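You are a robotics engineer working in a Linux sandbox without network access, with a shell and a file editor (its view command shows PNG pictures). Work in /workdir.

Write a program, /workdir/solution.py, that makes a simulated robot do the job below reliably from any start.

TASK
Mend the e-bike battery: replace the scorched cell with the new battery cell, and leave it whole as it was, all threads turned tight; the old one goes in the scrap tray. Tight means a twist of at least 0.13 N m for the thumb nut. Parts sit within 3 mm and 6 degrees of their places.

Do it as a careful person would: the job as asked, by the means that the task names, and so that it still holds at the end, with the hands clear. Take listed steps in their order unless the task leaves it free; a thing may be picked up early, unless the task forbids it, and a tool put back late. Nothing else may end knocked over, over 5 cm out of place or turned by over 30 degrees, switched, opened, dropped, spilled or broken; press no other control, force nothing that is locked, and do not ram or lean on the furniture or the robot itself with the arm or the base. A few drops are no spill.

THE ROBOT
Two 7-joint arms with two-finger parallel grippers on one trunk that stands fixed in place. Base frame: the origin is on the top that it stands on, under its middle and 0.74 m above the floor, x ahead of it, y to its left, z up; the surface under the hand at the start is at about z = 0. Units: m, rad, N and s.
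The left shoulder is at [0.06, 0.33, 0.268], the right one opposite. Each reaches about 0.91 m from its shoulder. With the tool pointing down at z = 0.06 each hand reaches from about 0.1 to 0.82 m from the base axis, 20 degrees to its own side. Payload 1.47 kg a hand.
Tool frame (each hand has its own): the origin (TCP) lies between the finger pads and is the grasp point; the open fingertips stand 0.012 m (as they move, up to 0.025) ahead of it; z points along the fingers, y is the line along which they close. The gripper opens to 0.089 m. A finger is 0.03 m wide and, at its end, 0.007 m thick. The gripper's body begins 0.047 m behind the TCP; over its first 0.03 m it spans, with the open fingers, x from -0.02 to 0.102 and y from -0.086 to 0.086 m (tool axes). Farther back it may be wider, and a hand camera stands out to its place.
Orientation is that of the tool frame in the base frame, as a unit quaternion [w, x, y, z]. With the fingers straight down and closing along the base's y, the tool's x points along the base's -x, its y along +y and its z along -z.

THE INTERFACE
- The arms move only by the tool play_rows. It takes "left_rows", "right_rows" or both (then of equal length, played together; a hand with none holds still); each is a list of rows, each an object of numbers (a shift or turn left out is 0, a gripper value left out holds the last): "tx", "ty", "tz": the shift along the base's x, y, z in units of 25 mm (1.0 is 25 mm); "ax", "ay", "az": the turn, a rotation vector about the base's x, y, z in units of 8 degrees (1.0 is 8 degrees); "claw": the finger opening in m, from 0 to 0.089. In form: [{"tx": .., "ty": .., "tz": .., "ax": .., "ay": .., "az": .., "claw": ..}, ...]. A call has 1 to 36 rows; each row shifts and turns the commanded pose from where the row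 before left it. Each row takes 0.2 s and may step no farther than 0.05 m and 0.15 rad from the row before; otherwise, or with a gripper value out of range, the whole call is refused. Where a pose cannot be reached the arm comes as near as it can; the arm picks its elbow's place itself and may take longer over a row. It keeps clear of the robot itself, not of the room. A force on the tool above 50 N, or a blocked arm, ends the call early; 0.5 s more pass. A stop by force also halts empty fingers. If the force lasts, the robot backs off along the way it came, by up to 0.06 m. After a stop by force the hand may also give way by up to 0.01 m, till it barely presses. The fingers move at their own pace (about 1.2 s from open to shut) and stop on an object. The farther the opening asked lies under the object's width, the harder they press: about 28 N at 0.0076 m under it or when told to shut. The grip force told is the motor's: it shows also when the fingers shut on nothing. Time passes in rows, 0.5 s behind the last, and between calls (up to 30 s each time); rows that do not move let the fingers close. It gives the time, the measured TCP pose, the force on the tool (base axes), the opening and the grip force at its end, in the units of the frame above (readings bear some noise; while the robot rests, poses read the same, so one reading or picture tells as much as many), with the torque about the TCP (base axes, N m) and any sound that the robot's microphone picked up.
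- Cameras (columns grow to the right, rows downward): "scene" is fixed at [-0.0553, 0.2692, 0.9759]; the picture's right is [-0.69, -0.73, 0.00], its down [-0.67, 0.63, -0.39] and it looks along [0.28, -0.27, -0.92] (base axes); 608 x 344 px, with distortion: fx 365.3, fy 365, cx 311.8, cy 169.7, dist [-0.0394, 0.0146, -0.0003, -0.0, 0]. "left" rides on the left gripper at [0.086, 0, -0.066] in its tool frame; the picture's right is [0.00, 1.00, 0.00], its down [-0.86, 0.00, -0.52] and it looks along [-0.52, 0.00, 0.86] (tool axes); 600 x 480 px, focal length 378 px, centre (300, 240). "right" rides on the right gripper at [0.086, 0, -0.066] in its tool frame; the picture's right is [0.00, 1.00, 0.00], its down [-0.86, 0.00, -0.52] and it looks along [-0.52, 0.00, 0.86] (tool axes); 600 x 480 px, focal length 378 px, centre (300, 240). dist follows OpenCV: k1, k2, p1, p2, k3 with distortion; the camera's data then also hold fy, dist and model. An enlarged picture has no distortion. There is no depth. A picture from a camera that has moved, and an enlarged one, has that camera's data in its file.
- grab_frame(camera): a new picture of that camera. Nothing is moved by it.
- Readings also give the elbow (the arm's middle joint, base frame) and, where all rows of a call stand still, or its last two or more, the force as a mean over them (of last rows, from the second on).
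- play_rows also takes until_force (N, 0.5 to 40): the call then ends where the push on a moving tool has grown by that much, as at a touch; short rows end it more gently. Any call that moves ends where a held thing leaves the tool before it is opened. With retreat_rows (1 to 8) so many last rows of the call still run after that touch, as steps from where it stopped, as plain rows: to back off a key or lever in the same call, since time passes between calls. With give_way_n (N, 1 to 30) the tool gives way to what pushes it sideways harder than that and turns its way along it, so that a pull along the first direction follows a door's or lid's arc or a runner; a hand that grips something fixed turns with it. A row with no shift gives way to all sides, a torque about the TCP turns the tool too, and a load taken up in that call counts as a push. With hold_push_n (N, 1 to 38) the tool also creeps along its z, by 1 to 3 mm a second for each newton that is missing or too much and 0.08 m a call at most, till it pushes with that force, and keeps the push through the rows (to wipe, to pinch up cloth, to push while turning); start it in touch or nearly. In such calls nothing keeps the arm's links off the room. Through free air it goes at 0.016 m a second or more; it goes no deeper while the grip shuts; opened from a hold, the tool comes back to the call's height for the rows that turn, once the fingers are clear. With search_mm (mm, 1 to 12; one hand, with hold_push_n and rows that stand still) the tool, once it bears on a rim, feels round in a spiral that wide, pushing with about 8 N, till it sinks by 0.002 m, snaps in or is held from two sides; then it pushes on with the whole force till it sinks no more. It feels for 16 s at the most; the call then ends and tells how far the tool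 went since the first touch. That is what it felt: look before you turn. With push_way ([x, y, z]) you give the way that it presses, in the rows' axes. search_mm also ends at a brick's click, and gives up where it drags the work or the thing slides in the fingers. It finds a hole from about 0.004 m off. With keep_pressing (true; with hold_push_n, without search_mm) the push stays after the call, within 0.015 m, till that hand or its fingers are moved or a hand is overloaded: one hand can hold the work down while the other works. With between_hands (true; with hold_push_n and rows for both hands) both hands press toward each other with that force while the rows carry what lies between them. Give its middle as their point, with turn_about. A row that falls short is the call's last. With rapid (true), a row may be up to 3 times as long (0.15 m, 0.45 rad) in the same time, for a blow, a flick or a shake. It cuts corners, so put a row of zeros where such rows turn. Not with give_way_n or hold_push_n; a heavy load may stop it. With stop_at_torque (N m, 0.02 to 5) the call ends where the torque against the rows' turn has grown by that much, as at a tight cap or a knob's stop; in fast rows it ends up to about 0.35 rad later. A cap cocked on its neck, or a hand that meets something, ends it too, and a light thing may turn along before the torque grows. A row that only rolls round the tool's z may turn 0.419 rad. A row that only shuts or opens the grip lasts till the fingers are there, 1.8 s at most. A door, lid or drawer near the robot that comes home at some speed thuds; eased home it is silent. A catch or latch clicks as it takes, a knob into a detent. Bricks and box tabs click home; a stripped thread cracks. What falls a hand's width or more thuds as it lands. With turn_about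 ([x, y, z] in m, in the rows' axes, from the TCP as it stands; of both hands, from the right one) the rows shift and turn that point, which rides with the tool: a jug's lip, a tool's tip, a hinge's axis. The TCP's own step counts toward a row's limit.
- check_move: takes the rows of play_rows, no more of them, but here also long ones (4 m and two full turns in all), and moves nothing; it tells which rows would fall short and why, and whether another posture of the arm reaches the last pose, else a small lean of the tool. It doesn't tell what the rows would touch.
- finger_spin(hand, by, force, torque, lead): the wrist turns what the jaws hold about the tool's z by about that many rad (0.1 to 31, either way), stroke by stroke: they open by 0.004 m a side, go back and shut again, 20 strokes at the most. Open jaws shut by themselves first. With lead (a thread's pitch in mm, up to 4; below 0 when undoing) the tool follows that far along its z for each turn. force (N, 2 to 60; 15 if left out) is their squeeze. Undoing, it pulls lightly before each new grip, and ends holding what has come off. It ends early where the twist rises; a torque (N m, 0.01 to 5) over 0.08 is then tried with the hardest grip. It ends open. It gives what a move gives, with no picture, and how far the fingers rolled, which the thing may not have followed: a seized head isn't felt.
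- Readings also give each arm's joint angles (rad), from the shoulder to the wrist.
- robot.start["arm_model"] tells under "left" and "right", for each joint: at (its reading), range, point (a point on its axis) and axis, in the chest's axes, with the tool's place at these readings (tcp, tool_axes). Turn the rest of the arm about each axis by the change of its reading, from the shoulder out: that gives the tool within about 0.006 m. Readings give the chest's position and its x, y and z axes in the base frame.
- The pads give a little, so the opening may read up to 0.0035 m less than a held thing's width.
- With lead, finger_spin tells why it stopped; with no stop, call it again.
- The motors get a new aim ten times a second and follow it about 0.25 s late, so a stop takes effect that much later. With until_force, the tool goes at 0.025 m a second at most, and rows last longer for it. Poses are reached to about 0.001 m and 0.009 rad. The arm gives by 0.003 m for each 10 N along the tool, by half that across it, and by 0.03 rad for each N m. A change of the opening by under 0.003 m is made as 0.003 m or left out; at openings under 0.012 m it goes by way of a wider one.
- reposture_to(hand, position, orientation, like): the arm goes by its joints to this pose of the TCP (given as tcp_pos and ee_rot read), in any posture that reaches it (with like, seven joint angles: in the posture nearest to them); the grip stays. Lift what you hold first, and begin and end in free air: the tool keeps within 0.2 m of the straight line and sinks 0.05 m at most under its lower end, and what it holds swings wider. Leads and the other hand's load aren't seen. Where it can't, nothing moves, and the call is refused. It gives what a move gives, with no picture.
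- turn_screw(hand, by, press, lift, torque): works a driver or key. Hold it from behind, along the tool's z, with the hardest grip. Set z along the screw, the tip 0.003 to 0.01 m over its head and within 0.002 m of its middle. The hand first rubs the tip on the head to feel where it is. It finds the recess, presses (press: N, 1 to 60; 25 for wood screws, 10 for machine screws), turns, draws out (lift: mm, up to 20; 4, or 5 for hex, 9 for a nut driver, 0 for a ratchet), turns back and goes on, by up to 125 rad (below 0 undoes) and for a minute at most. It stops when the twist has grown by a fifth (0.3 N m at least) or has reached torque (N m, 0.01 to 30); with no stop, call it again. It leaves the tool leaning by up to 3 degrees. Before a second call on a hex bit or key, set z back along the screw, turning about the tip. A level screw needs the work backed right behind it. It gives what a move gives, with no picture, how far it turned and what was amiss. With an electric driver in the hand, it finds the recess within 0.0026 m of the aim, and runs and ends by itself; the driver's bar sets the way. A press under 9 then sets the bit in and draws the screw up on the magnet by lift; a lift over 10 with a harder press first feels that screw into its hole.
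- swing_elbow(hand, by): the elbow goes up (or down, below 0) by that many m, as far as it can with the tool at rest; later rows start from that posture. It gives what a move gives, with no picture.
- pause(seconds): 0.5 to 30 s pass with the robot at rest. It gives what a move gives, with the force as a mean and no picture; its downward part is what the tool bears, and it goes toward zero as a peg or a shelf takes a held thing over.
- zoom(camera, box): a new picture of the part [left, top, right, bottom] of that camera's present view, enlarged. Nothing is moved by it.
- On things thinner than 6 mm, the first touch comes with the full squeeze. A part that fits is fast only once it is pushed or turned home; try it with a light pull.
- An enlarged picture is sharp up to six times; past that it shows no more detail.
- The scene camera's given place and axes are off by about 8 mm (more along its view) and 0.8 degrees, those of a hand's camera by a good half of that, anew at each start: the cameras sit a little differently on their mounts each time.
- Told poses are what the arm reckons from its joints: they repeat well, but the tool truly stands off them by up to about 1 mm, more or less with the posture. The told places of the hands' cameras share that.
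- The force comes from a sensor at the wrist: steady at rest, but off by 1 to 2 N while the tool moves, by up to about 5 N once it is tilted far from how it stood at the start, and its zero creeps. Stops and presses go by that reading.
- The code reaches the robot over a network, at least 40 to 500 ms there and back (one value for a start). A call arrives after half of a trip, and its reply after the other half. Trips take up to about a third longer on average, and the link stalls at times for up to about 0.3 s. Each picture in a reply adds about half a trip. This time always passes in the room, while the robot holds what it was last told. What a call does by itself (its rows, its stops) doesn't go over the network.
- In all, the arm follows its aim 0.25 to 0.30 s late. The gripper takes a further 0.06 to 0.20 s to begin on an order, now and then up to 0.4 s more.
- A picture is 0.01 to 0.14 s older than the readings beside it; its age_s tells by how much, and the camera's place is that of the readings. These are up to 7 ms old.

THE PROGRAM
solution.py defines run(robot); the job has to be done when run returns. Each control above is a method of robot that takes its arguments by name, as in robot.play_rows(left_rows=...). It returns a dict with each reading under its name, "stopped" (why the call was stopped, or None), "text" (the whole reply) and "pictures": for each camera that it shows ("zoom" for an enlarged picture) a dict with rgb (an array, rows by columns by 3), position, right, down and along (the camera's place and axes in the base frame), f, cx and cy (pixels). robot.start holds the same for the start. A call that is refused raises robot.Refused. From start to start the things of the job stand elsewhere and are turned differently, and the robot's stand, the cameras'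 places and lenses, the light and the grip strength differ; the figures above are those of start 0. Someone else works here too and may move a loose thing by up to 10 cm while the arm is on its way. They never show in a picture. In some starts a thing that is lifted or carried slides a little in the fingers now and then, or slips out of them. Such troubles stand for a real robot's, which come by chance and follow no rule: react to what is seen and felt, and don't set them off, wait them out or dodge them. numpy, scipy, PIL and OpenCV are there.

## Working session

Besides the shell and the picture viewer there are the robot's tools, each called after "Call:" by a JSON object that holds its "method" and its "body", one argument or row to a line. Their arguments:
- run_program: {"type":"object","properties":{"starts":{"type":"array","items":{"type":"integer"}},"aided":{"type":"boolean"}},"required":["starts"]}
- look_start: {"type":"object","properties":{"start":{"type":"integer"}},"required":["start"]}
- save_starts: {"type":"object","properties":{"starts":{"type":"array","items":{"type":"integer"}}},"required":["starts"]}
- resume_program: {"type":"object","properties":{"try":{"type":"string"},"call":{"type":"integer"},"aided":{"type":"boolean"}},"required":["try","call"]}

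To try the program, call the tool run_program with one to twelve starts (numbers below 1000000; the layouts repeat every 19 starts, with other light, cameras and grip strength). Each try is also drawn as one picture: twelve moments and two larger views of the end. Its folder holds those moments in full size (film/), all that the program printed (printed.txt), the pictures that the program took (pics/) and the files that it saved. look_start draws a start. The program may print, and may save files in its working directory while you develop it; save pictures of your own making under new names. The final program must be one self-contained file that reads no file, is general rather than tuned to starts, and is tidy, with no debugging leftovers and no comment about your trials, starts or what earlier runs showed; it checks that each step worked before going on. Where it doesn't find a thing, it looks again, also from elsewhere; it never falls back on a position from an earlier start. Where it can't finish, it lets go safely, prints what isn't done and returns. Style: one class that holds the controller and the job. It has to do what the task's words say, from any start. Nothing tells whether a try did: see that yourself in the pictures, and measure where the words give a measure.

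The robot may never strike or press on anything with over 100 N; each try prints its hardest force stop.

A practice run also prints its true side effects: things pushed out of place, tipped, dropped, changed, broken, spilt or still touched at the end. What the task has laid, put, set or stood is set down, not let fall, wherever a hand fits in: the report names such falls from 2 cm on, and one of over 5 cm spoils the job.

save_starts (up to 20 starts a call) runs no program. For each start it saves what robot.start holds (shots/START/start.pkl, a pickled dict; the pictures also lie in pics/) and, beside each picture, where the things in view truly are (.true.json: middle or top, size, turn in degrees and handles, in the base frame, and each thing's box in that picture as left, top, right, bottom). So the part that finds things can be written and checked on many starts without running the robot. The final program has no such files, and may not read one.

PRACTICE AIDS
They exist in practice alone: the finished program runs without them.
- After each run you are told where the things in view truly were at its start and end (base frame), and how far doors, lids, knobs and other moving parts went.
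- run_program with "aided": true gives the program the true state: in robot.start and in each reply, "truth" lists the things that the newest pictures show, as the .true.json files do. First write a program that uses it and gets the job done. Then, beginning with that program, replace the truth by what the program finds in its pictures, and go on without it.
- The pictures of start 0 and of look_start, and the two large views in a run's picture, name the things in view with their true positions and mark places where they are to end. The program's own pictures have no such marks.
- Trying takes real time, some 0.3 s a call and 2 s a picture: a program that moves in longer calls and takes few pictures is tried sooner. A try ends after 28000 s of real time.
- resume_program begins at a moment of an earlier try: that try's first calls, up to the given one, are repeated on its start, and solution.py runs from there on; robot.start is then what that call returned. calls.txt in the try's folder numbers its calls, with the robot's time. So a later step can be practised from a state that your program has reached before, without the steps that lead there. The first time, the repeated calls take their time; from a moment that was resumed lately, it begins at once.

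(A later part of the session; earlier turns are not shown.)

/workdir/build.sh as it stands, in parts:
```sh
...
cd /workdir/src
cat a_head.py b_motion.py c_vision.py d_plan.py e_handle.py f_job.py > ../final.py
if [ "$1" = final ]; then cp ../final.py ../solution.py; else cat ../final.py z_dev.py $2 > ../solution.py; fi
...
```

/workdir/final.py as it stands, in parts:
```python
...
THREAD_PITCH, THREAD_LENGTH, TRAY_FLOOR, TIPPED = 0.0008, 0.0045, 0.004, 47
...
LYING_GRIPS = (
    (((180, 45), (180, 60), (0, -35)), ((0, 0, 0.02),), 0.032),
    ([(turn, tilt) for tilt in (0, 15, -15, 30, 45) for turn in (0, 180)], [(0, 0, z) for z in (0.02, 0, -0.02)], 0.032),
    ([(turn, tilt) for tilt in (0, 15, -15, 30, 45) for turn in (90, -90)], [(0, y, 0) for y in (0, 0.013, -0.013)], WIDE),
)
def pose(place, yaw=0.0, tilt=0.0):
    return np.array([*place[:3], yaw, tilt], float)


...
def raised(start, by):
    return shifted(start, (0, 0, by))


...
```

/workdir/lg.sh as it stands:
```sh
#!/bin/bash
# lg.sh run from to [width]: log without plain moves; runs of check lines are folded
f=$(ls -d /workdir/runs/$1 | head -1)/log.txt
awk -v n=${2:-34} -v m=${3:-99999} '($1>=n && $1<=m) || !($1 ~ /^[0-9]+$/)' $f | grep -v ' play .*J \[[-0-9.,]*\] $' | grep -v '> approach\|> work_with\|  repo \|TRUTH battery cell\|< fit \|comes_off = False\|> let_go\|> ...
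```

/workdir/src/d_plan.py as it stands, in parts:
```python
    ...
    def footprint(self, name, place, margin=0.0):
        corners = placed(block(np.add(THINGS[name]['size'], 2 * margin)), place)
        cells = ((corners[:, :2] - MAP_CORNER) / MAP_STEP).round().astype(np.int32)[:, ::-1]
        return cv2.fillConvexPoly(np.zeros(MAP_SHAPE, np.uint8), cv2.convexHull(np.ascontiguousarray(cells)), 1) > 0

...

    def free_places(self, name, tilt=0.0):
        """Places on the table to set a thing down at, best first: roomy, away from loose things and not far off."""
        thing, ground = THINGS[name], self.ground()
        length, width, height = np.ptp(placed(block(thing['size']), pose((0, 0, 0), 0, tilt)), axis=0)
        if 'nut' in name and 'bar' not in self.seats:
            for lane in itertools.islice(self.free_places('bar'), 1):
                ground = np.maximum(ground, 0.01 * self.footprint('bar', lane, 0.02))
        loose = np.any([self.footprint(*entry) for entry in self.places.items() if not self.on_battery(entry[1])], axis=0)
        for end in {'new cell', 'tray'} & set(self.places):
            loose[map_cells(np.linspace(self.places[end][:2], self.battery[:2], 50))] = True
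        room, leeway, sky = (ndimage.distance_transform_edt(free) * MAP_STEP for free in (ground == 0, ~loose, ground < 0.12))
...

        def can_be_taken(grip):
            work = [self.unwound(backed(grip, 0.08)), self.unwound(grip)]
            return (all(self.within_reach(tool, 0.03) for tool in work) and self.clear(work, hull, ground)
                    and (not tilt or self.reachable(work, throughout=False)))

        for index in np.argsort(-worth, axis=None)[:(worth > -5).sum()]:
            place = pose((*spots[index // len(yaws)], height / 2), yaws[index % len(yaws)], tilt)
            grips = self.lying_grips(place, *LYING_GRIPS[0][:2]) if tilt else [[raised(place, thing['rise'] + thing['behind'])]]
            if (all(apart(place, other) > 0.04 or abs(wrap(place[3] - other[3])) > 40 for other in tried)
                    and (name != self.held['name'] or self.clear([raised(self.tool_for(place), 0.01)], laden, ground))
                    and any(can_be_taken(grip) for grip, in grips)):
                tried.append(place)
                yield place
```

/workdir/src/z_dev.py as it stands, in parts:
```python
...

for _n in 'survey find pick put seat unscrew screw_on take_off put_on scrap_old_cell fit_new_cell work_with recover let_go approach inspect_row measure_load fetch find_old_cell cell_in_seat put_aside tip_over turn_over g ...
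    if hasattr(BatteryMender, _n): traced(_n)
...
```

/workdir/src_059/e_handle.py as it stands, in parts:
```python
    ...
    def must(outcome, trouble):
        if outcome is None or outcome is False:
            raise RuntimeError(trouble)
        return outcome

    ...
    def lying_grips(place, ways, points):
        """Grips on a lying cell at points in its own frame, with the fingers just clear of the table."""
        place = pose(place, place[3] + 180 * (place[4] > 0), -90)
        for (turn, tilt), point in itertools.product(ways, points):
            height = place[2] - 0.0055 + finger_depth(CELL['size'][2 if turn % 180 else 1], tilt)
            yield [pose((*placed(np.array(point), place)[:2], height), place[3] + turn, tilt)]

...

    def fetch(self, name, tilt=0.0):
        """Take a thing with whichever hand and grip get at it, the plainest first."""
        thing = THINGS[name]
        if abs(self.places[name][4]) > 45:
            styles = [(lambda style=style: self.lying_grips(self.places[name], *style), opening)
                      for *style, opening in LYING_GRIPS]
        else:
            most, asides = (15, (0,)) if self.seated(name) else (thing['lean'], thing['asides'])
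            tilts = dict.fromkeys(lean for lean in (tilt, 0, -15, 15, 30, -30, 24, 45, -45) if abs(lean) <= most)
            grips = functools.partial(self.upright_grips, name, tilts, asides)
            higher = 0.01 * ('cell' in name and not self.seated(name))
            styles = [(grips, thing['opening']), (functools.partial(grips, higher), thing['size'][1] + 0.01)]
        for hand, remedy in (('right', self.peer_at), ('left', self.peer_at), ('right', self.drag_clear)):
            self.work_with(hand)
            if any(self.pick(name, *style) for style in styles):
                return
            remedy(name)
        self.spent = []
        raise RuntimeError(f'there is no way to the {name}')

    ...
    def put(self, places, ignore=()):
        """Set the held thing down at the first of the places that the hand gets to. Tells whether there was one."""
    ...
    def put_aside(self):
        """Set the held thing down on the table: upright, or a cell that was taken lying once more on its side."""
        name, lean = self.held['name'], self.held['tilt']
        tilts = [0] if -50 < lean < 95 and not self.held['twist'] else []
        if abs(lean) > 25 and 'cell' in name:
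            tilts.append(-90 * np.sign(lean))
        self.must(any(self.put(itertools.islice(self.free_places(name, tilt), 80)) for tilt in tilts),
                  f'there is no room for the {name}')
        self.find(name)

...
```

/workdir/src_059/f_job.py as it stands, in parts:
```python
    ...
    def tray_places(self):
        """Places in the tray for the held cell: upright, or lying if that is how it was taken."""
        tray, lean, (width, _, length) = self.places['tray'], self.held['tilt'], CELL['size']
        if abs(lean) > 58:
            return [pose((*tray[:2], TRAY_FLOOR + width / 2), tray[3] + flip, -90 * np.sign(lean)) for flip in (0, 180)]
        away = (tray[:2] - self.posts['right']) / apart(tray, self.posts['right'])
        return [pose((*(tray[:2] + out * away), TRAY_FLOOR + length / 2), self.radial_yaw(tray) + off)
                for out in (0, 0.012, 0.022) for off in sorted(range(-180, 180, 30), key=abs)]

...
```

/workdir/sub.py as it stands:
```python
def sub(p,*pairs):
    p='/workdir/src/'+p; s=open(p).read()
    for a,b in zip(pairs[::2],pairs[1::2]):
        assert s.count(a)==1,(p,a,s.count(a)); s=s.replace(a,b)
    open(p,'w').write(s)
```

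View /workdir/tmp/a.png

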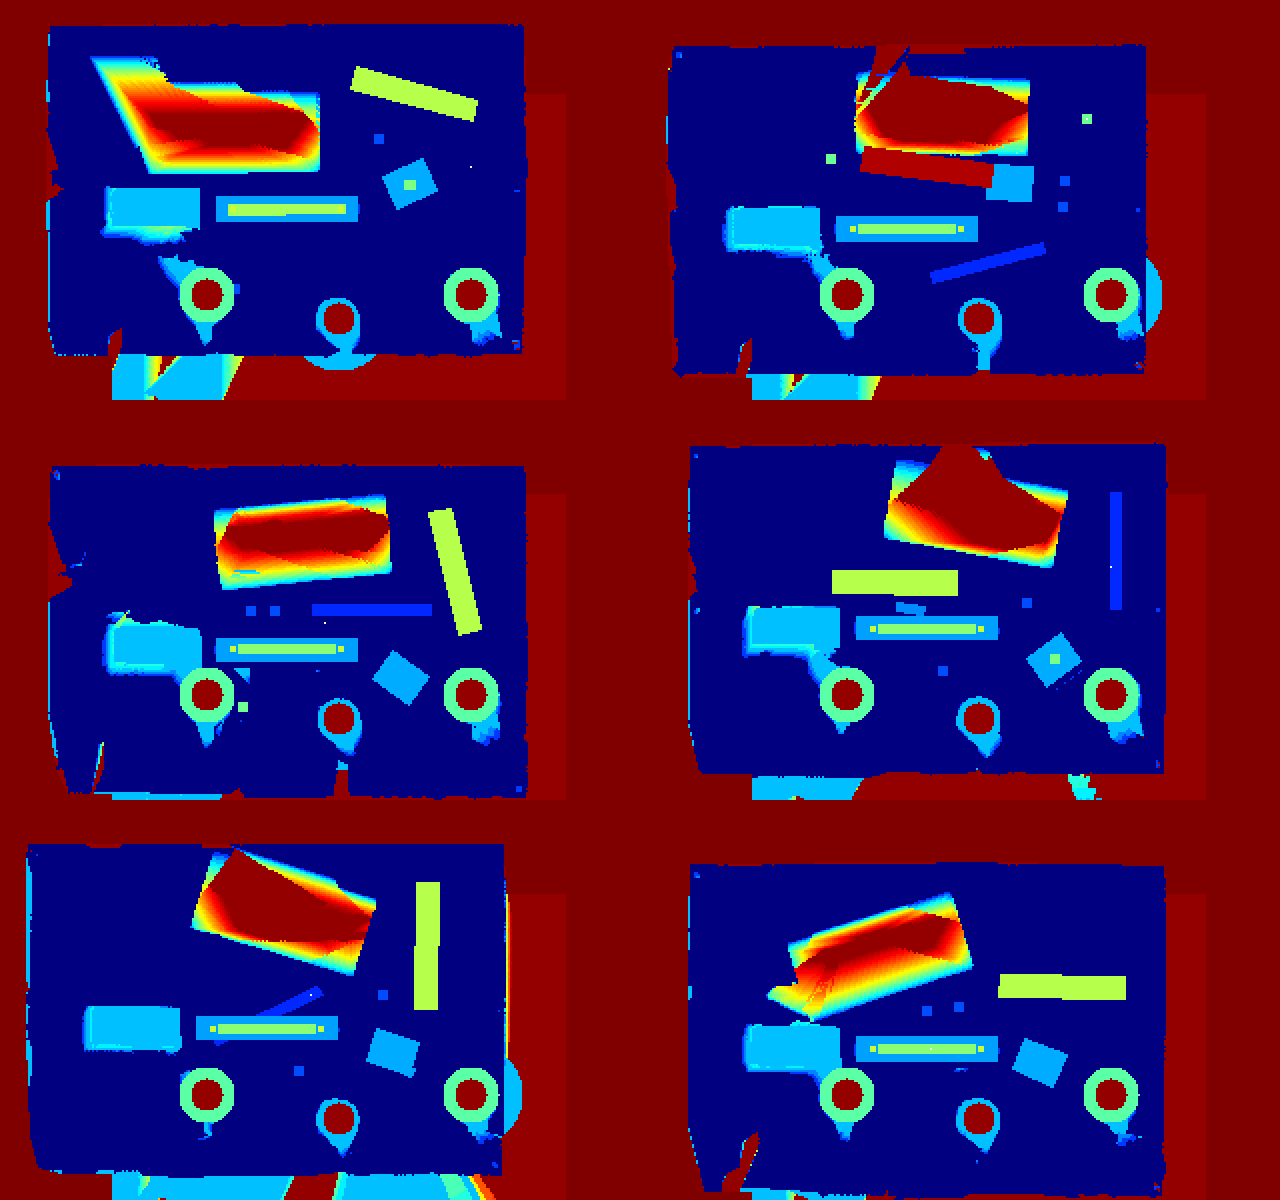

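```bash
cd /workdir; ./lg.sh 062_start327 49 75 230 | grep -v "TRUTH thumb\|TRUTH scrap\|TRUTH cell\|leaflet" | head -30; grep "TRUTH battery cover" runs/062_start327/log.txt | cut -c1-100; echo; ./lg.sh 062_start331 48 100 230 | grep "INJECT\|cover" | head -40
```

```text
 49 85.4 > put_aside
 49 85.4 > put ~
 50 85.4 INJECT cover 8 of 41
 52 91.1 < approach RAISED the cover slipped out of the fingers
 52 91.1 < put RAISED the cover slipped out of the fingers
 52 91.1 < put_aside RAISED the cover slipped out of the fingers
 52 91.1 < take_off RAISED the cover slipped out of the fingers
 52 91.1 > recover
 55 94.0 < spot cover [<view 55>] [0.2854 0.1227 0.1753 -79.1275 0.3073] 0.3 = [[0.3301 0.2127 0.046 -94.2777 0.], 0.5357] (7.6s)
 57 105.7 < approach = [[0.3 0.17 0.36 -115.641 25.]] 
 58 105.7 < spot cover [<view 58>] [0.2854 0.1227 0.1753 -79.1275 0.3073] 0.3 = [[0.3282 0.1704 0.046 -94.192 0.], 0.57] (6.5s)
 60 115.4 < approach = [[0.32 0.08 0.36 -122.3807 50.]] 
 61 115.4 < spot cover [<view 58>, <view 61>] [0.2854 0.1227 0.1753 -79.1275 0.3073] 0.3 = [[0.3287 0.1704 0.046 -94.1774 0.], 0.4338] (7.7s)
 63 127.0 < approach = [[0.22 0.02 0.36 -114.5672 0.]] 
 64 127.0 TRUTH contact rail [0.225, 0.18, 0.083] -90.0 0
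 64 127.0 TRUTH battery cover [0.345, 0.181, 0.028] -94.0 90
 64 127.0 < spot cover [<view 61>, <view 64>] [0.2854 0.1227 0.1753 -79.1275 0.3073] 0.3 = [[0.3283 0.1789 0.0147 -93.9954 -4.0649], 0.4694] (8.5s)
 66 139.3 < approach = [[0.17 0.08 0.36 -105.0184 45.]] 
 67 139.3 < spot cover [<view 64>, <view 67>] [0.2854 0.1227 0.1753 -79.1275 0.3073] 0.8 = [[0.3291 0.1862 0.046 -95.2211 0.], 0.5217] (28.4s)
 69 171.2 < approach = [[0.4 0.05 0.36 -131.8202 25.]] 
 70 171.2 < spot cover [<view 67>, <view 70>] [0.2854 0.1227 0.1753 -79.1275 0.3073] 0.8 = [[0.2255 0.1924 0.06 -89.949 0.], 0.3579] (29.8s)
 72 204.6 < approach = [[0.27 -0.12 0.36 -135. 0.]] 
 73 204.6 < spot cover [<view 70>, <view 73>] [0.2854 0.1227 0.1753 -79.1275 0.3073] 0.8 = [[0.3651 0.1828 0.046 -94.0254 0.], 0.5628] (27.8s)
 75 236.0 < approach = [[0.42 -0.15 0.36 -153.4349 45.]] 
   8   13.0  TRUTH battery cover [0.225, 0.18, 0.06] -90.0 0
  64  127.0   TRUTH battery cover [0.345, 0.181, 0.028] -94.0 90

 49 83.0 INJECT cover 0 of 16
 51 86.7 < approach RAISED the cover slipped out of the fingers
 51 86.7 < put RAISED the cover slipped out of the fingers
 51 86.7 < put_aside RAISED the cover slipped out of the fingers
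 51 86.7 < take_off RAISED the cover slipped out of the fingers
 51 86.7 > recover
 54 89.3 TRUTH battery cover [0.275, 0.08, 0.061] -90.0 0
 54 89.3 < spot cover [<view 54>] [0.2765 0.0793 0.1344 -89.8379 0.] 0.3 = [[0.2829 -0.104 0.046 -81.7694 0.], 0.1056] (8.2s)
 57 101.9 < spot cover [<view 57>] [0.2765 0.0793 0.1344 -89.8379 0.] 0.3 = [[0.2788 0.0828 0.06 -89.7724 0.], 0.95] (1.6s)
 57 101.9 > take_off cover
 57 101.9 > fetch cover
 57 101.9 > pick cover ~ 0.089
 61 109.5 < spot cover [<view 61>] [0.2788 0.0828 0.06 -89.7724 0.] 0.14 = [[0.2762 0.0787 0.06 -90.3138 0.], 0.9763] (1.1s)
 72 123.3 INJECT cover 8 of 15
 74 128.7 < approach RAISED the cover slipped out of the fingers
 74 128.7 < put RAISED the cover slipped out of the fingers
 74 128.7 < put_aside RAISED the cover slipped out of the fingers
 74 128.7 < take_off RAISED the cover slipped out of the fingers
 74 128.7 > recover
 77 131.3 < spot cover [<view 77>] [0.2049 0.0363 0.13 -90.4864 -0.0821] 0.3 = [[0.141 0.1175 0.0577 -98.2191 0.6331], 0.7661] (5.6s)
 77 131.3 > take_off cover
 89 153.4 TRUTH battery cover [0.109, 0.048, 0.028] -98.0 90
```

```bash
cd /workdir; grep "TRUTH battery cover" runs/062_start331/log.txt | cut -c1-100; ./lg.sh 062_start331 340 470 200 | grep -v "TRUTH thumb\|TRUTH scrap\|TRUTH cell\|leaflet" | head -60
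```

```text
   7   11.6  TRUTH battery cover [0.275, 0.08, 0.06] -90.0 0
  54   89.3   TRUTH battery cover [0.275, 0.08, 0.061] -90.0 0
  89  153.4   TRUTH battery cover [0.109, 0.048, 0.028] -98.0 90
 433 1021.4     TRUTH battery cover [0.123, 0.054, 0.028] -99.0 90
 523 1212.6     TRUTH battery cover [0.126, 0.057, 0.028] -99.0 90
 592 1369.8     TRUTH battery cover [0.127, 0.06, 0.028] -99.0 90
 352 854.9 play 8 {'stop_at_torque': 0.1} aim [0.2762 -0.0571 0.1145 -218.4719 0.] at [0.2761, -0.0577, 0.1135] w 0.0196 g 28.3 F [0.0, 0.0, -0.1] J [0.7,-0.2,0.2,2.6,0.1,0.7,-1.3] !! stopped in row 3
 354 866.2 play 36 {'stop_at_torque': 0.24} aim [0.2762 -0.0571 0.1145 -98.4719 0.] at [0.2758, -0.0575, 0.1146] w 0.0199 g 27.6 F [-2.1, -0.8, 1.0] J [0.7,-0.2,0.2,2.6,0.1,0.7,-1.1] !! stopped in row
 355 868.6 < screw_on = True (0.7s)
 355 868.6 > put_on cover
 355 868.6 > fetch cover 0
 355 868.6 > pick cover ~ 0.089
 358 874.3 < approach = [[0.1338 0.0678 0.2417 -98.2191 0.], [0.1409 0.1172 0.1917 -98.2191 0.], [0.1409 0.1172 0.0817 -98.2191 0.], [0.1409 0.1172 0.1037 -98.2191 0.], [0.1409 0.1172 0.1137 -98.2191 
 359 874.3 < spot cover [<view 359>] [0.141 0.1175 0.0577 -98.2191 0.6331] 0.14 = [[0.1311 0.0872 0.046 -98.5155 0.], 0.5564] (2.4s)
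 361 880.4 < approach = [[0.17 0.08 0.36 -105.0184 45.]] 
 362 880.4 < spot cover [<view 362>] [0.141 0.1175 0.0577 -98.2191 0.6331] 0.3 = [[0.1286 0.041 0.046 -98.7448 0.], 0.6546] (6.4s)
 364 890.6 < approach = [[0.1347 0.0806 0.27 -98.7448 0.], [0.1347 0.0806 0.18 -98.7448 0.], [0.1347 0.0806 0.07 -98.7448 0.], [0.1347 0.0806 0.092 -98.7448 0.], [0.1347 0.0806 0.102 -98.7448 0.]] 
 365 890.6 < spot cover [<view 365>] [0.1286 0.041 0.046 -98.7448 0.] 0.14 = [[0.1314 0.0856 0.046 -98.5433 0.], 0.5531] (0.9s)
 367 895.3 < approach = [[0.17 0.08 0.36 -105.0184 45.]] 
 368 895.3 < spot cover [<view 368>] [0.1286 0.041 0.046 -98.7448 0.] 0.3 = [[0.1288 0.041 0.046 -98.7568 0.], 0.6513] (4.9s)
 370 904.0 < approach = [[0.1349 0.0805 0.27 -98.7568 0.], [0.1349 0.0805 0.18 -98.7568 0.], [0.1349 0.0805 0.07 -98.7568 0.], [0.1349 0.0805 0.092 -98.7568 0.], [0.1349 0.0805 0.102 -98.7568 0.]] 
 377 916.9 paus 0 {'seconds': 0.5} aim [0.1349 0.0805 0.07 -98.7568 0.] at [0.1347, 0.0858, 0.0811] w 0.0073 g 6.1 F [-3.8, -2.0, 22.4] J [0.7,0.1,0.7,2.4,-0.1,0.6,0.1] 
 377 916.9 < pick RAISED the right arm fell short
 377 916.9 < fetch RAISED the right arm fell short
 377 916.9 < put_on RAISED the right arm fell short
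 377 916.9 > recover
 379 920.7 paus 0 {'seconds': 0.5} aim [0.1349 0.0805 0.07 -98.7568 0.] at [0.1349, 0.0856, 0.0811] w 0.0399 g 0.2 F [-0.6, -0.2, -0.2] J [0.7,0.1,0.7,2.4,-0.1,0.6,0.1] 
 381 923.2 paus 0 {'seconds': 0.5} aim [0.1348 0.0849 0.16 -98.76 0.4848] at [0.1345, 0.0793, 0.1484] w 0.0399 g 0.0 F [0.1, 0.0, -0.4] J [0.7,-0.1,0.7,2.4,0.1,0.8,-0.1] 
 383 927.6 < approach = [[0.38 -0.33 0.36 -180. 0.]] 
 384 928.6 > put_on cover
 384 928.6 > fetch cover 0
 384 928.6 > pick cover ~ 0.089
 387 934.8 < approach = [[0.1333 0.0706 0.23 -98.7568 0.], [0.1409 0.12 0.18 -98.7568 0.], [0.1409 0.12 0.07 -98.7568 0.], [0.1409 0.12 0.092 -98.7568 0.], [0.1409 0.12 0.102 -98.7568 0.]] 
 388 934.8 < spot cover [<view 388>] [0.1288 0.041 0.046 -98.7568 0.] 0.14 = [[0.1397 0.0926 0.046 -99.1528 0.], 0.5573] (1.1s)
 390 939.6 < approach = [[0.17 0.08 0.36 -105.0184 45.]] 
 391 939.6 < spot cover [<view 391>] [0.1288 0.041 0.046 -98.7568 0.] 0.3 = [[0.1385 0.0433 0.046 -99.1546 0.], 0.6452] (4.7s)
 393 948.2 < approach = [[0.1385 0.0433 0.27 -99.1546 0.], [0.1385 0.0433 0.18 -99.1546 0.], [0.1385 0.0433 0.07 -99.1546 0.], [0.1385 0.0433 0.092 -99.1546 0.], [0.1385 0.0433 0.102 -99.1546 0.]] 
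 394 948.2 < spot cover [<view 394>] [0.1385 0.0433 0.046 -99.1546 0.] 0.14 = [[0.1404 0.0822 0.046 -99.1361 0.], 0.5607] (0.9s)
 396 952.8 < approach = [[0.17 0.08 0.36 -105.0184 45.]] 
 397 952.8 < spot cover [<view 397>] [0.1385 0.0433 0.046 -99.1546 0.] 0.3 = [[0.1384 0.0425 0.046 -99.1509 0.], 0.6505] (4.7s)
 399 961.3 < approach = [[0.1384 0.0425 0.27 -99.1509 0.], [0.1384 0.0425 0.18 -99.1509 0.], [0.1384 0.0425 0.07 -99.1509 0.], [0.1384 0.0425 0.092 -99.1509 0.], [0.1384 0.0425 0.102 -99.1509 0.]] 
 406 974.2 paus 0 {'seconds': 0.5} aim [0.1384 0.0425 0.07 -99.1509 0.] at [0.1372, 0.0488, 0.0805] w 0.0 g 8.1 F [-3.9, -0.3, 20.5] J [0.6,-0.0,0.8,2.5,0.0,0.6,-0.1] 
 406 974.2 < pick RAISED the right arm fell short
 406 974.2 < fetch RAISED the right arm fell short
 406 974.2 < put_on RAISED the right arm fell short
 406 974.2 > recover
 408 977.4 paus 0 {'seconds': 0.5} aim [0.1384 0.0425 0.07 -99.1509 0.] at [0.1373, 0.0488, 0.081] w 0.0399 g 0.0 F [-0.3, -0.4, 0.1] J [0.6,-0.0,0.8,2.5,0.0,0.6,-0.1] 
 410 979.9 paus 0 {'seconds': 0.5} aim [0.1372 0.0481 0.16 -99.0831 0.4846] at [0.1366, 0.0421, 0.1493] w 0.0399 g 0.2 F [-0.4, -0.5, 0.2] J [0.6,-0.3,0.7,2.5,0.2,0.9,-0.2] 
 412 984.2 < approach = [[0.38 -0.33 0.36 -180. 0.]] 
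 413 985.2 > put_on cover
 413 985.2 > fetch cover 0
 413 985.2 > pick cover ~ 0.089
 423 999.9 < approach = [[0.1558 0.1511 0.18 -279.1509 0.], [0.1384 0.0425 0.18 -279.1509 0.], [0.1384 0.0425 0.07 -279.1509 0.], [0.1384 0.0425 0.092 -279.1509 0.], [0.1384 0.0425 0.102 -279.1509 0.]
 424 999.9 < spot cover [<view 424>] [0.1384 0.0425 0.046 -99.1509 0.] 0.14 = [[0.1323 0.0227 0.046 -98.6066 0.], 0.6014] (1.0s)
 426 1008.5 < approach = [[0.1383 0.0622 0.27 -98.6066 0.], [0.1383 0.0622 0.18 -98.6066 0.], [0.1383 0.0622 0.07 -98.6066 0.], [0.1383 0.0622 0.092 -98.6066 0.], [0.1383 0.0622 0.102 -98.6066 0.]] 
 427 1008.5 < spot cover [<view 427>] [0.1323 0.0227 0.046 -98.6066 0.] 0.14 = [[0.1446 0.0876 0.046 -98.9321 0.], 0.5573] (1.0s)
 429 1013.2 < approach = [[0.17 0.08 0.36 -105.0184 45.]] 
 430 1013.2 < spot cover [<view 430>] [0.1323 0.0227 0.046 -98.6066 0.] 0.3 = [[0.1428 0.0453 0.046 -99.0367 0.], 0.568] (4.5s)
 432 1021.4 < approach = [[0.22 0.02 0.36 -114.5672 0.]] 
 433 1021.4 TRUTH contact rail [0.276, 0.08, 0.083] -90.0 0
 433 1021.4 TRUTH battery cover [0.123, 0.054, 0.028] -99.0 90
 433 1021.4 < spot cover [<view 430>, <view 433>] [0.1323 0.0227 0.046 -98.6066 0.] 0.3 = [[0.1428 0.0454 0.046 -99.0745 0.], 0.4661] (5.7s)
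 435 1031.0 < approach = [[0.32 0.08 0.36 -122.3807 50.]] 
 436 1031.0 < spot cover [<view 433>, <view 436>] [0.1323 0.0227 0.046 -98.6066 0.] 0.3 = [[0.1443 0.0549 0.046 -98.9944 0.], 0.5737] (5.1s)
 438 1040.0 < approach = [[0.27 -0.12 0.36 -135. 0.]] 
 439 1040.0 < spot cover [<view 436>, <view 439>] [0.1323 0.0227 0.046 -98.6066 0.] 0.8 = [[0.1445 0.0558 0.046 -98.8507 0.], 0.6782] (25.6s)
```

```bash
cd /workdir; grep "TRUTH contact" runs/062_start329/log.txt | cut -c1-100;  ./lg.sh 062_start329 154 185 200 | grep -v "TRUTH thumb\|TRUTH scrap\|TRUTH cell\|leaflet" | head -30; echo; grep "TRUTH contact" runs/062_start330/log.txt | cut -c1-100; ./lg.sh 062_start330 336 497 200 | grep -v "TRUTH\|< approach" | head -70
```

```text
  66  125.5   TRUTH contact rail [0.225, 0.18, 0.083] -90.0 0
 172  407.4   TRUTH contact rail [0.323, 0.184, 0.012] -95.0 90
 393  911.9    TRUTH contact rail [0.327, 0.184, 0.012] -96.0 90
 154 366.3 > put_aside
 154 366.3 > put ~
 155 366.3 INJECT bar 2 of 12
 157 370.2 < approach RAISED the bar slipped out of the fingers
 157 370.2 < put RAISED the bar slipped out of the fingers
 157 370.2 < put_aside RAISED the bar slipped out of the fingers
 157 370.2 < take_off RAISED the bar slipped out of the fingers
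 157 370.2 > recover
 160 373.0 < spot bar [<view 160>] [0.2628 0.1956 0.1176 -90.1619 -0.104] 0.3 = [[0.3437 0.3159 0.0043 -95.119 0.], 0.2703] (2.9s)
 162 379.8 < approach = [[0.3 0.17 0.36 -115.641 25.]] 
 163 379.8 < spot bar [<view 163>] [0.2628 0.1956 0.1176 -90.1619 -0.104] 0.3 = [[0.3164 -0.0099 0.1644 -94.6327 2.8847], 0.4269] (3.4s)
 165 386.6 < approach = [[0.32 0.08 0.36 -122.3807 50.]] 
 166 386.6 < spot bar [<view 163>, <view 166>] [0.2628 0.1956 0.1176 -90.1619 -0.104] 0.3 = [[0.3256 0.1887 0.0043 -90.9428 0.], 0.1834] (6.0s)
 168 396.0 < approach = [[0.17 0.08 0.36 -105.0184 45.]] 
 169 396.0 < spot bar [<view 166>, <view 169>] [0.2628 0.1956 0.1176 -90.1619 -0.104] 0.3 = [[0.3267 0.1892 0.0043 -98.607 0.], 0.1915] (7.3s)
 171 407.4 < approach = [[0.22 0.02 0.36 -114.5672 0.]] 
 172 407.4 TRUTH contact rail [0.323, 0.184, 0.012] -95.0 90
 172 407.4 < spot bar [<view 169>, <view 172>] [0.2628 0.1956 0.1176 -90.1619 -0.104] 0.8 = [[0.3272 0.1861 0.0043 -98.2381 0.], 0.2269] (13.6s)
 174 424.7 < approach = [[0.4 0.05 0.36 -131.8202 25.]] 
 175 424.7 < spot bar [<view 172>, <view 175>] [0.2628 0.1956 0.1176 -90.1619 -0.104] 0.8 = [[0.3133 0.1876 0.0043 -94.9438 0.], 0.3744] (11.0s)
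 177 439.6 < approach = [[0.27 -0.12 0.36 -135. 0.]] 
 178 439.6 < spot bar [<view 175>, <view 178>] [0.2628 0.1956 0.1176 -90.1619 -0.104] 0.8 = [[0.3134 0.1885 0.0043 -94.9869 0.], 0.4059] (10.3s)
 180 454.0 < approach = [[0.42 -0.15 0.36 -153.4349 45.]] 
 181 454.0 < spot bar [<view 178>, <view 181>] [0.2628 0.1956 0.1176 -90.1619 -0.104] 0.8 = [[0.2793 0.2836 0.0043 -72.3628 0.], 0.2958] (10.2s)
 183 468.2 < approach = [[0.42 -0.2 0.36 -160.1448 0.]] 
 184 468.2 < spot bar [<view 181>, <view 184>] [0.2628 0.1956 0.1176 -90.1619 -0.104] 0.8 = [[0.3097 0.1906 0.0043 -87.0235 0.], 0.2323] (10.1s)

  68  125.8   TRUTH contact rail [0.175, 0.13, 0.083] -90.0 0
 198  434.5    TRUTH contact rail [0.51, -0.21, 0.005] -90.0 0
 362  738.5   TRUTH contact rail [0.27, 0.113, 0.017] -101.0 175
 412  880.2    TRUTH contact rail [0.51, -0.213, 0.005] -90.0 180
 433  919.8    TRUTH contact rail [0.51, -0.211, 0.005] -90.0 180
 469 1008.1   TRUTH contact rail [0.32, 0.031, 0.061] -81.0 157
 336 656.1 INJECT bar 25 of 28
 338 664.9 < seat RAISED the bar slipped out of the fingers
 338 664.9 < put_on RAISED the bar slipped out of the fingers
 338 664.9 > recover
 341 667.8 < spot bar [<view 341>] [0.1745 0.1306 0.1183 -90.6479 0.3232] 0.3 = [[0.2919 0.1725 0.0043 -103.6533 0.], 0.1364] (3.1s)
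 344 675.0 < spot bar [<view 344>] [0.1745 0.1306 0.1183 -90.6479 0.3232] 0.3 = [[0.2749 0.1214 0.0043 -102.1703 0.], 0.5676] (3.1s)
 347 682.1 < spot bar [<view 344>, <view 347>] [0.1745 0.1306 0.1183 -90.6479 0.3232] 0.3 = [[0.2745 0.1208 0.0043 -102.2204 0.], 0.5397] (5.0s)
 350 690.7 < spot bar [<view 347>, <view 350>] [0.1745 0.1306 0.1183 -90.6479 0.3232] 0.3 = [[0.2703 0.1143 0.0043 -100.7448 0.], 0.5548] (4.4s)
 353 698.6 < spot bar [<view 350>, <view 353>] [0.1745 0.1306 0.1183 -90.6479 0.3232] 0.8 = [[0.2697 0.1149 0.0043 -100.7755 0.], 0.5478] (9.7s)
 356 711.7 < spot bar [<view 353>, <view 356>] [0.1745 0.1306 0.1183 -90.6479 0.3232] 0.8 = [[0.2679 0.1214 0.0043 -99.3271 0.], 0.4649] (9.1s)
 359 724.6 < spot bar [<view 356>, <view 359>] [0.1745 0.1306 0.1183 -90.6479 0.3232] 0.8 = [[0.267 0.12 0.0043 -99.3302 0.], 0.5595] (9.9s)
 362 738.5 < spot bar [<view 359>, <view 362>] [0.1745 0.1306 0.1183 -90.6479 0.3232] 0.8 = [[0.2651 0.1145 0.0043 -99.0492 0.], 0.5206] (10.4s)
 365 753.0 < spot bar [<view 362>, <view 365>] [0.1745 0.1306 0.1183 -90.6479 0.3232] 0.8 = [[0.2651 0.1162 0.0043 -99.5415 0.], 0.4983] (11.6s)
 368 767.8 < spot bar [<view 365>, <view 368>] [0.1745 0.1306 0.1183 -90.6479 0.3232] 0.8 = [[0.2618 0.1171 0.0043 -97.9151 0.], 0.596] (8.9s)
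 368 767.8 > put_on bar
 368 767.8 > fetch bar 0
 368 767.8 > pick bar ~ 0.045
 372 783.0 < spot bar [<view 372>] [0.2618 0.1171 0.0043 -97.9151 0.] 0.14 = [[0.2716 0.1138 0.0043 -101.4261 0.], 0.5234] (0.7s)
 375 788.3 < spot bar [<view 375>] [0.2618 0.1171 0.0043 -97.9151 0.] 0.3 = [[0.2702 0.1146 0.0043 -100.7961 0.], 0.5638] (2.4s)
 378 794.1 < spot bar [<view 375>, <view 378>] [0.2618 0.1171 0.0043 -97.9151 0.] 0.3 = [[0.2698 0.1147 0.0043 -100.7768 0.], 0.5477] (3.7s)
 381 801.2 < spot bar [<view 378>, <view 381>] [0.2618 0.1171 0.0043 -97.9151 0.] 0.3 = [[0.251 0.0214 0.0043 -102.1366 0.], 0.5075] (3.2s)
 384 808.5 < spot bar [<view 381>, <view 384>] [0.2618 0.1171 0.0043 -97.9151 0.] 0.8 = [[0.2726 0.1131 0.0043 -102.159 0.], 0.5501] (9.6s)
 387 821.8 < spot bar [<view 384>, <view 387>] [0.2618 0.1171 0.0043 -97.9151 0.] 0.8 = [[0.2675 0.1198 0.0043 -98.966 0.], 0.4796] (9.1s)
 390 834.7 < spot bar [<view 387>, <view 390>] [0.2618 0.1171 0.0043 -97.9151 0.] 0.8 = [[0.2663 0.116 0.0043 -99.3283 0.], 0.5825] (8.8s)
 400 859.9 > seat [[[0.1748 0.1298 0.1414 -90.3216 0.2327], [0.1748 0.1298 0.1058 -90.3216 0.2327]]] 0.003
 402 863.3 > measure_load
 403 863.3 < measure_load RAISED the bar sits askew in the hand
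 403 863.3 < seat RAISED the bar sits askew in the hand
 403 863.3 < put_on RAISED the bar sits askew in the hand
 403 863.3 > recover
 403 863.3 > put_aside
 403 863.3 > put ~
 409 877.2 play 10 {'until_force': 3.0} aim [0.51 -0.21 0.0095 -90.055 0.] at [0.5098, -0.2101, 0.0266] w 0.0236 g 27.2 F [0.2, -0.5, -0.1] J [0.4,0.3,-0.2,2.3,0.1,0.5,-1.4] !! stopped in row 7: touch
 409 877.2 < touch_down [0.51 -0.21 0.0274 -90.055 0.] = -0.00085 
 412 880.2 < spot bar [<view 412>] [0.5098 -0.2101 0.0034 -90.1619 0.] 0.14 = [[0.5099 -0.2116 0.0043 -90.2048 0.], 0.5259] (0.8s)
 412 880.2 > put_on bar
 412 880.2 > fetch bar 0
 412 880.2 > pick bar ~ 0.045
 416 885.3 < spot bar [<view 416>] [0.5099 -0.2116 0.0043 -90.2048 0.] 0.14 = [[0.5099 -0.2125 0.0043 -90.179 0.], 0.5573] (0.6s)
 424 899.0 > seat [[[0.1748 0.1298 0.1414 -90.3216 0.2327], [0.1748 0.1298 0.1058 -90.3216 0.2327]]] 0.003
 426 906.2 > measure_load
 427 906.2 < measure_load RAISED the bar sits askew in the hand
 427 906.2 < seat RAISED the bar sits askew in the hand
 427 906.2 < put_on RAISED the bar sits askew in the hand
 427 906.2 > recover
 427 906.2 > put_aside
 427 906.2 > put ~
 430 916.6 play 10 {'until_force': 3.0} aim [0.51 -0.21 0.0094 -90.055 0.] at [0.51, -0.2092, 0.0272] w 0.0239 g 28.2 F [-0.8, -0.7, 2.2] J [0.4,0.3,-0.2,2.3,0.1,0.6,-1.4] !! stopped in row 7: touch
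 430 916.6 < touch_down [0.51 -0.21 0.0274 -90.055 0.] = -0.00025 
 433 919.8 < spot bar [<view 433>] [0.51 -0.2092 0.004 -90.4051 0.] 0.14 = [[0.5101 -0.2098 0.0043 -90.436 0.], 0.5261] (0.9s)
 433 919.8 > put_on bar
 433 919.8 > fetch bar 0
 433 919.8 > pick bar ~ 0.045
 437 925.0 < spot bar [<view 437>] [0.5101 -0.2098 0.0043 -90.436 0.] 0.14 = [[0.5103 -0.2104 0.0043 -90.4213 0.], 0.5529] (0.6s)
 445 937.2 > seat [[[0.1748 0.1298 0.1414 -90.3216 0.2327], [0.1748 0.1298 0.1058 -90.3216 0.2327]]] 0.003
 446 937.2 INJECT bar 16 of 28
 448 944.1 < seat RAISED the bar slipped out of the fingers
 448 944.1 < put_on RAISED the bar slipped out of the fingers
 448 944.1 > recover
 451 946.9 < spot bar [<view 451>] [0.2946 -0.0233 0.1123 -96.3237 -0.1618] 0.3 = [[0.3637 -0.1417 0.0043 -77.7346 0.], 0.3163] (3.2s)
 454 953.9 < spot bar [<view 454>] [0.2946 -0.0233 0.1123 -96.3237 -0.1618] 0.3 = [[0.3195 0.0324 0.0634 -81.1162 -23.], 0.4701] (3.6s)
 457 961.0 < spot bar [<view 454>, <view 457>] [0.2946 -0.0233 0.1123 -96.3237 -0.1618] 0.3 = [[0.3197 0.0315 0.0634 -80.9944 -23.], 0.4955] (5.2s)
 460 970.5 < spot bar [<view 457>, <view 460>] [0.2946 -0.0233 0.1123 -96.3237 -0.1618] 0.3 = [[0.3206 0.0307 0.0612 -81.3242 -23.], 0.4771] (5.1s)
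 463 979.0 < spot bar [<view 460>, <view 463>] [0.2946 -0.0233 0.1123 -96.3237 -0.1618] 0.8 = [[0.3207 0.0307 0.0634 -81.0601 -23.], 0.4522] (10.5s)
 466 993.3 < spot bar [<view 463>, <view 466>] [0.2946 -0.0233 0.1123 -96.3237 -0.1618] 0.8 = [[0.3028 0.0186 0.0043 -89.0263 0.], 0.4006] (10.4s)
 469 1008.1 < spot bar [<view 466>, <view 469>] [0.2946 -0.0233 0.1123 -96.3237 -0.1618] 0.8 = [[0.3053 0.0187 0.0043 -87.899 0.], 0.4314] (10.3s)
 472 1022.8 < spot bar [<view 469>, <view 472>] [0.2946 -0.0233 0.1123 -96.3237 -0.1618] 0.8 = [[0.3205 0.0303 0.0634 -81.2096 -23.], 0.4679] (10.3s)
 475 1037.8 < spot bar [<view 472>, <view 475>] [0.2946 -0.0233 0.1123 -96.3237 -0.1618] 0.8 = [[0.3209 0.0306 0.0634 -80.7577 -23.], 0.4835] (10.5s)
 478 1051.5 < spot bar [<view 475>, <view 478>] [0.2946 -0.0233 0.1123 -96.3237 -0.1618] 0.8 = [[0.3212 0.0307 0.0648 -81.0784 -22.], 0.5057] (8.9s)
 481 1063.9 < spot bar [<view 478>, <view 481>] [0.2946 -0.0233 0.1123 -96.3237 -0.1618] 0.8 = [[0.3188 0.0281 0.0634 -79.6969 -23.], 0.6045] (9.7s)
```

```bash
cd /workdir; cat > tmp/e42.py <<'E'
from sub import sub
sub('d_plan.py', '''            grips = self.lying_grips(place, *LYING_GRIPS[0][:2]) if tilt else [[raised(place, thing['rise'] + thing['behind'])]]
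''', '''            grips = (self.lying_grips(place, *LYING_GRIPS[name == 'old cell'][:2]) if tilt
                     else [[raised(place, thing['rise'] + thing['behind'])]])
''')
sub('e_handle.py', '''    def fetch(self, name, tilt=0.0):
''', '''    def shift_cover(self, name):
        """Set the cover down elsewhere if it stands close by a thing."""
        near = self.footprint('cover', self.places['cover'], 0.08) & self.footprint(name, self.places[name])
        if name != 'cover' and near.any():
            self.fetch('cover')
            self.put_aside()

    def fetch(self, name, tilt=0.0):
''', '''        for hand, remedy in (('right', self.peer_at), ('left', self.peer_at), ('right', self.drag_clear)):
''', '''        for hand, remedy in (('right', self.peer_at), ('left', self.peer_at), ('right', self.shift_cover),
                             ('right', self.drag_clear)):
''')
E
PYTHONPATH=. python tmp/e42.py; sed -i 's/^INJECT = .*/INJECT = 0.0/' src/z_dev.py; ./build.sh; python tmp/m2.py 062_start334:240 062_start335:263 058_start312:335 058_start304:303 2>&1 | cut -c1-150
```

```text
1614 final.py
== 062_start334:240
    put old cell [0.517, -0.379, 0.023, -120.003, 0.0]
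take old cell r [0.51, -0.39, 0.03, -30.003, 0.0]
    put old cell [0.52, -0.38, 0.03, -210.003, 0.0]
take old cell r [0.52, -0.38, 0.03, -210.003, 0.0]
    put old cell [0.52, -0.37, 0.03, -150.003, 0.0]
take old cell r [0.52, -0.37, 0.03, -150.003, 0.0]
    put old cell [0.48, -0.38, 0.03, -165.003, 0.0]
take old cell r [0.499, -0.375, 0.03, -165.003, 0.0]
    put old cell [0.517, -0.38, 0.03, -210.003, 0.0]
   FAILED the old cell cannot be brought to its place
The battery is mended.
10s
== 062_start335:263
take cover r [0.341, 0.21, 0.07, -90.264, 0.0]
    put cover [0.36, 0.2, 0.07, -90.068, 0.0]
   FAILED there is no way to the new cell
The battery is mended.
1s
== 058_start312:335
take cover r [0.14, 0.07, 0.07, -90.467, 0.0]
    put cover [0.13, 0.08, 0.07, -89.978, 0.0]
Traceback (most recent call last):
  File "/workdir/tmp/m2.py", line 18, in <module>
    m.attempt=attempt; t=time.time(); print('==',a); m.run(); print('%.0fs'%(time.time()-t))
                                                     ~~~~~^^
  File "/workdir/devsol.py", line 1604, in run
    trouble = self.attempt(step)
  File "/workdir/tmp/m2.py", line 16, in attempt
    f()
    ~^^
  File "/workdir/devsol.py", line 1601, in <lambda>
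    *((f'put the {name} back on', lambda name=name: self.put_on(name))
                                                    ~~~~~~~~~~~^^^^^^
  File "/workdir/devsol.py", line 1556, in put_on
    self.bring(name, lambda: self.seat([self.over_seat()], 0.0045 if name == 'cover' else 0.003))
    ~~~~~~~~~~^^^^^^^^^^^^^^^^^^^^^^^^^^^^^^^^^^^^^^^^^^^^^^^^^^^^^^^^^^^^^^^^^^^^^^^^^^^^^^^^^^^
  File "/workdir/devsol.py", line 1485, in bring
    self.fetch(name, tilt)
    ~~~~~~~~~~^^^^^^^^^^^^
  File "/workdir/devsol.py", line 1275, in fetch
    remedy(name)
    ~~~~~~^^^^^^
  File "/workdir/devsol.py", line 1244, in drag_clear
    self.touch_down(press)
    ~~~~~~~~~~~~~~~^^^^^^^
  File "/workdir/mock.py", line 38, in touch_down
    def touch_down(s,goal,force=3): s.move(raised(goal,.004*('nut' in s.held['name'] and goal[2]>.1))); return 0
                                                                      ~~~~~~^^^^^^^^
TypeError: 'NoneType' object is not subscriptable
```

```bash
cd /workdir; cat > tmp/e43.py <<'E'
from sub import sub
sub('d_plan.py', '''            grips = (self.lying_grips(place, *LYING_GRIPS[name == 'old cell'][:2]) if tilt
                     else [[raised(place, thing['rise'] + thing['behind'])]])
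''', '''            grips = self.lying_grips(place, *style[:2]) if tilt else [[raised(place, thing['rise'] + thing['behind'])]]
''', '''    def free_places(self, name, tilt=0.0):
        """Places on the table to set a thing down at, best first: roomy, away from loose things and not far off."""
''', '''    def free_places(self, name, tilt=0.0, style=None):
        """Places on the table to set a thing down at, best first: roomy, away from loose things and not far off.

        The hand must be able to take it again from there; a lying cell, with a grip of the given style.
        """
''')
sub('e_handle.py', '''        near = self.footprint('cover', self.places['cover'], 0.08) & self.footprint(name, self.places[name])
        if name != 'cover' and near.any():
            self.fetch('cover')
            self.put_aside()
''', '''        def near(place):
            return (self.footprint('cover', place, 0.08) & self.footprint(name, self.places[name])).any()

        if name != 'cover' and near(self.places['cover']):
            self.fetch('cover')
            if not self.put(itertools.islice(itertools.filterfalse(near, self.free_places('cover')), 80)):
                self.put_aside()
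''', '''        tilts = [0] if -50 < lean < 95 and not self.held['twist'] else []
        if abs(lean) > 25 and 'cell' in name:
            tilts.append(-90 * np.sign(lean))
        self.must(any(self.put(itertools.islice(self.free_places(name, tilt), 80)) for tilt in tilts),
''', '''        ways = [()] if -50 < lean < 95 and not self.held['twist'] else []
        if abs(lean) > 25 and 'cell' in name:
            ways += [(-90 * np.sign(lean), style) for style in LYING_GRIPS[:2]]
        self.must(any(self.put(itertools.islice(self.free_places(name, *way), 80)) for way in ways),
''')
sub('f_job.py', '''        """Places in the tray for the held cell: upright, or lying if that is how it was taken."""
''', '''        """Places in the tray for the held cell: upright, or about level if it was taken lying."""
''', '''            return [pose((*tray[:2], TRAY_FLOOR + width / 2), tray[3] + flip, -90 * np.sign(lean)) for flip in (0, 180)]
''', '''            return [pose((*tray[:2], TRAY_FLOOR + (width + length * np.sin(np.radians(abs(dip)))) / 2),
                         tray[3] + turn, dip - 90 * np.sign(lean))
                    for dip in (0, -15, 15) for turn in (0, 180, 20, -20, 160, -160)]
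''')
E
PYTHONPATH=. python tmp/e43.py; ./build.sh; sed -i "s/.004\*('nut' in s.held\['name'\] and goal\[2\]>.1)/.004*(bool(s.held) and 'nut' in s.held['name'] and goal[2]>.1)/" mock.py; python tmp/m2.py 062_start334:240 062_start335:263 058_start312:335 058_start304:303 058_start313:365 2>&1 | cut -c1-150
```

```text
1621 final.py
== 062_start334:240
    put old cell [0.517, -0.379, 0.023, -120.003, 0.0]
take old cell r [0.51, -0.39, 0.03, -30.003, 0.0]
    put old cell [0.106, -0.152, 0.042, -125.815, -15.0]
The battery is mended.
3s
== 062_start335:263
take cover r [0.341, 0.21, 0.07, -90.264, 0.0]
    put cover [0.37, -0.27, 0.07, -180.068, 0.0]
take new cell r [0.287, 0.168, 0.028, -9.827, 30.0]
    put new cell [0.359, 0.187, 0.028, -210.068, 30.0]
take new cell r [0.36, 0.163, 0.033, -120.068, 45.0]
    put new cell [0.324, 0.062, 0.055, -75.068, -45.0]
take new cell r [0.33, 0.04, 0.07, -51.119, 0.0]
    put new cell [0.226, 0.141, 0.079, -90.068, 0.0]
The battery is mended.
3s
== 058_start312:335
take cover r [0.14, 0.07, 0.07, -90.467, 0.0]
    put cover [0.56, -0.33, 0.07, -134.978, 0.0]
   FAILED there is no way to the bar
The battery is mended.
2s
== 058_start304:303
   FAILED there is no way to the bar
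The battery is mended.
1s
== 058_start313:365
    put new cell [0.13, 0.013, 0.033, -59.965, 15.0]
take new cell r [0.11, 0.047, 0.034, -59.965, -35.0]
    put new cell [0.127, 0.073, 0.055, -44.965, 55.0]
take new cell r [0.11, 0.09, 0.07, -51.789, 0.0]
    put new cell [0.276, 0.142, 0.078, -89.965, 0.0]
The battery is mended.
4s
```

```bash
cd /workdir; cat > tmp/e44.py <<'E'
from sub import sub
sub('e_handle.py', '''        for hand, remedy in (('right', self.peer_at), ('left', self.peer_at), ('right', self.shift_cover),
                             ('right', self.drag_clear)):
''', '''        remedies = self.peer_at, self.peer_at, self.shift_cover, self.drag_clear, self.find
        for hand, remedy in zip(('right', 'left', 'right', 'right', 'right'), remedies):
''', '''        """Take a thing with whichever hand and grip get at it, the plainest first."""
''', '''        """Take a thing with whichever hand and grip get at it, the plainest first; if none does, try a remedy."""
''')
E
PYTHONPATH=. python tmp/e44.py; sed -i 's/^LIMIT = .*/LIMIT = 750/' src/z_dev.py; sed -i 's/ tip_over turn_over give_up/ tip_over turn_over give_up drag_clear shift_cover/' src/z_dev.py; ./build.sh; python tmp/m2.py 058_start312:335 058_start304:303 2>&1 | cut -c1-150; grep -n "^INJECT\|^LIMIT" solution.py; rm -rf src_063; cp -r src src_063
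```

```text
1621 final.py
== 058_start312:335
take cover r [0.14, 0.07, 0.07, -90.467, 0.0]
    put cover [0.56, -0.33, 0.07, -134.978, 0.0]
take bar r [0.188, 0.043, 0.03, -274.251, -15.0]
    put bar [0.275, 0.08, 0.108, -269.948, -15.0]
The battery is mended.
2s
== 058_start304:303
take bar r [0.122, 0.067, 0.027, -94.486, 0.0]
    put bar [0.226, 0.081, 0.107, -89.913, 0.0]
The battery is mended.
1s
1629:INJECT = 0.0
1630:LIMIT = 750
```

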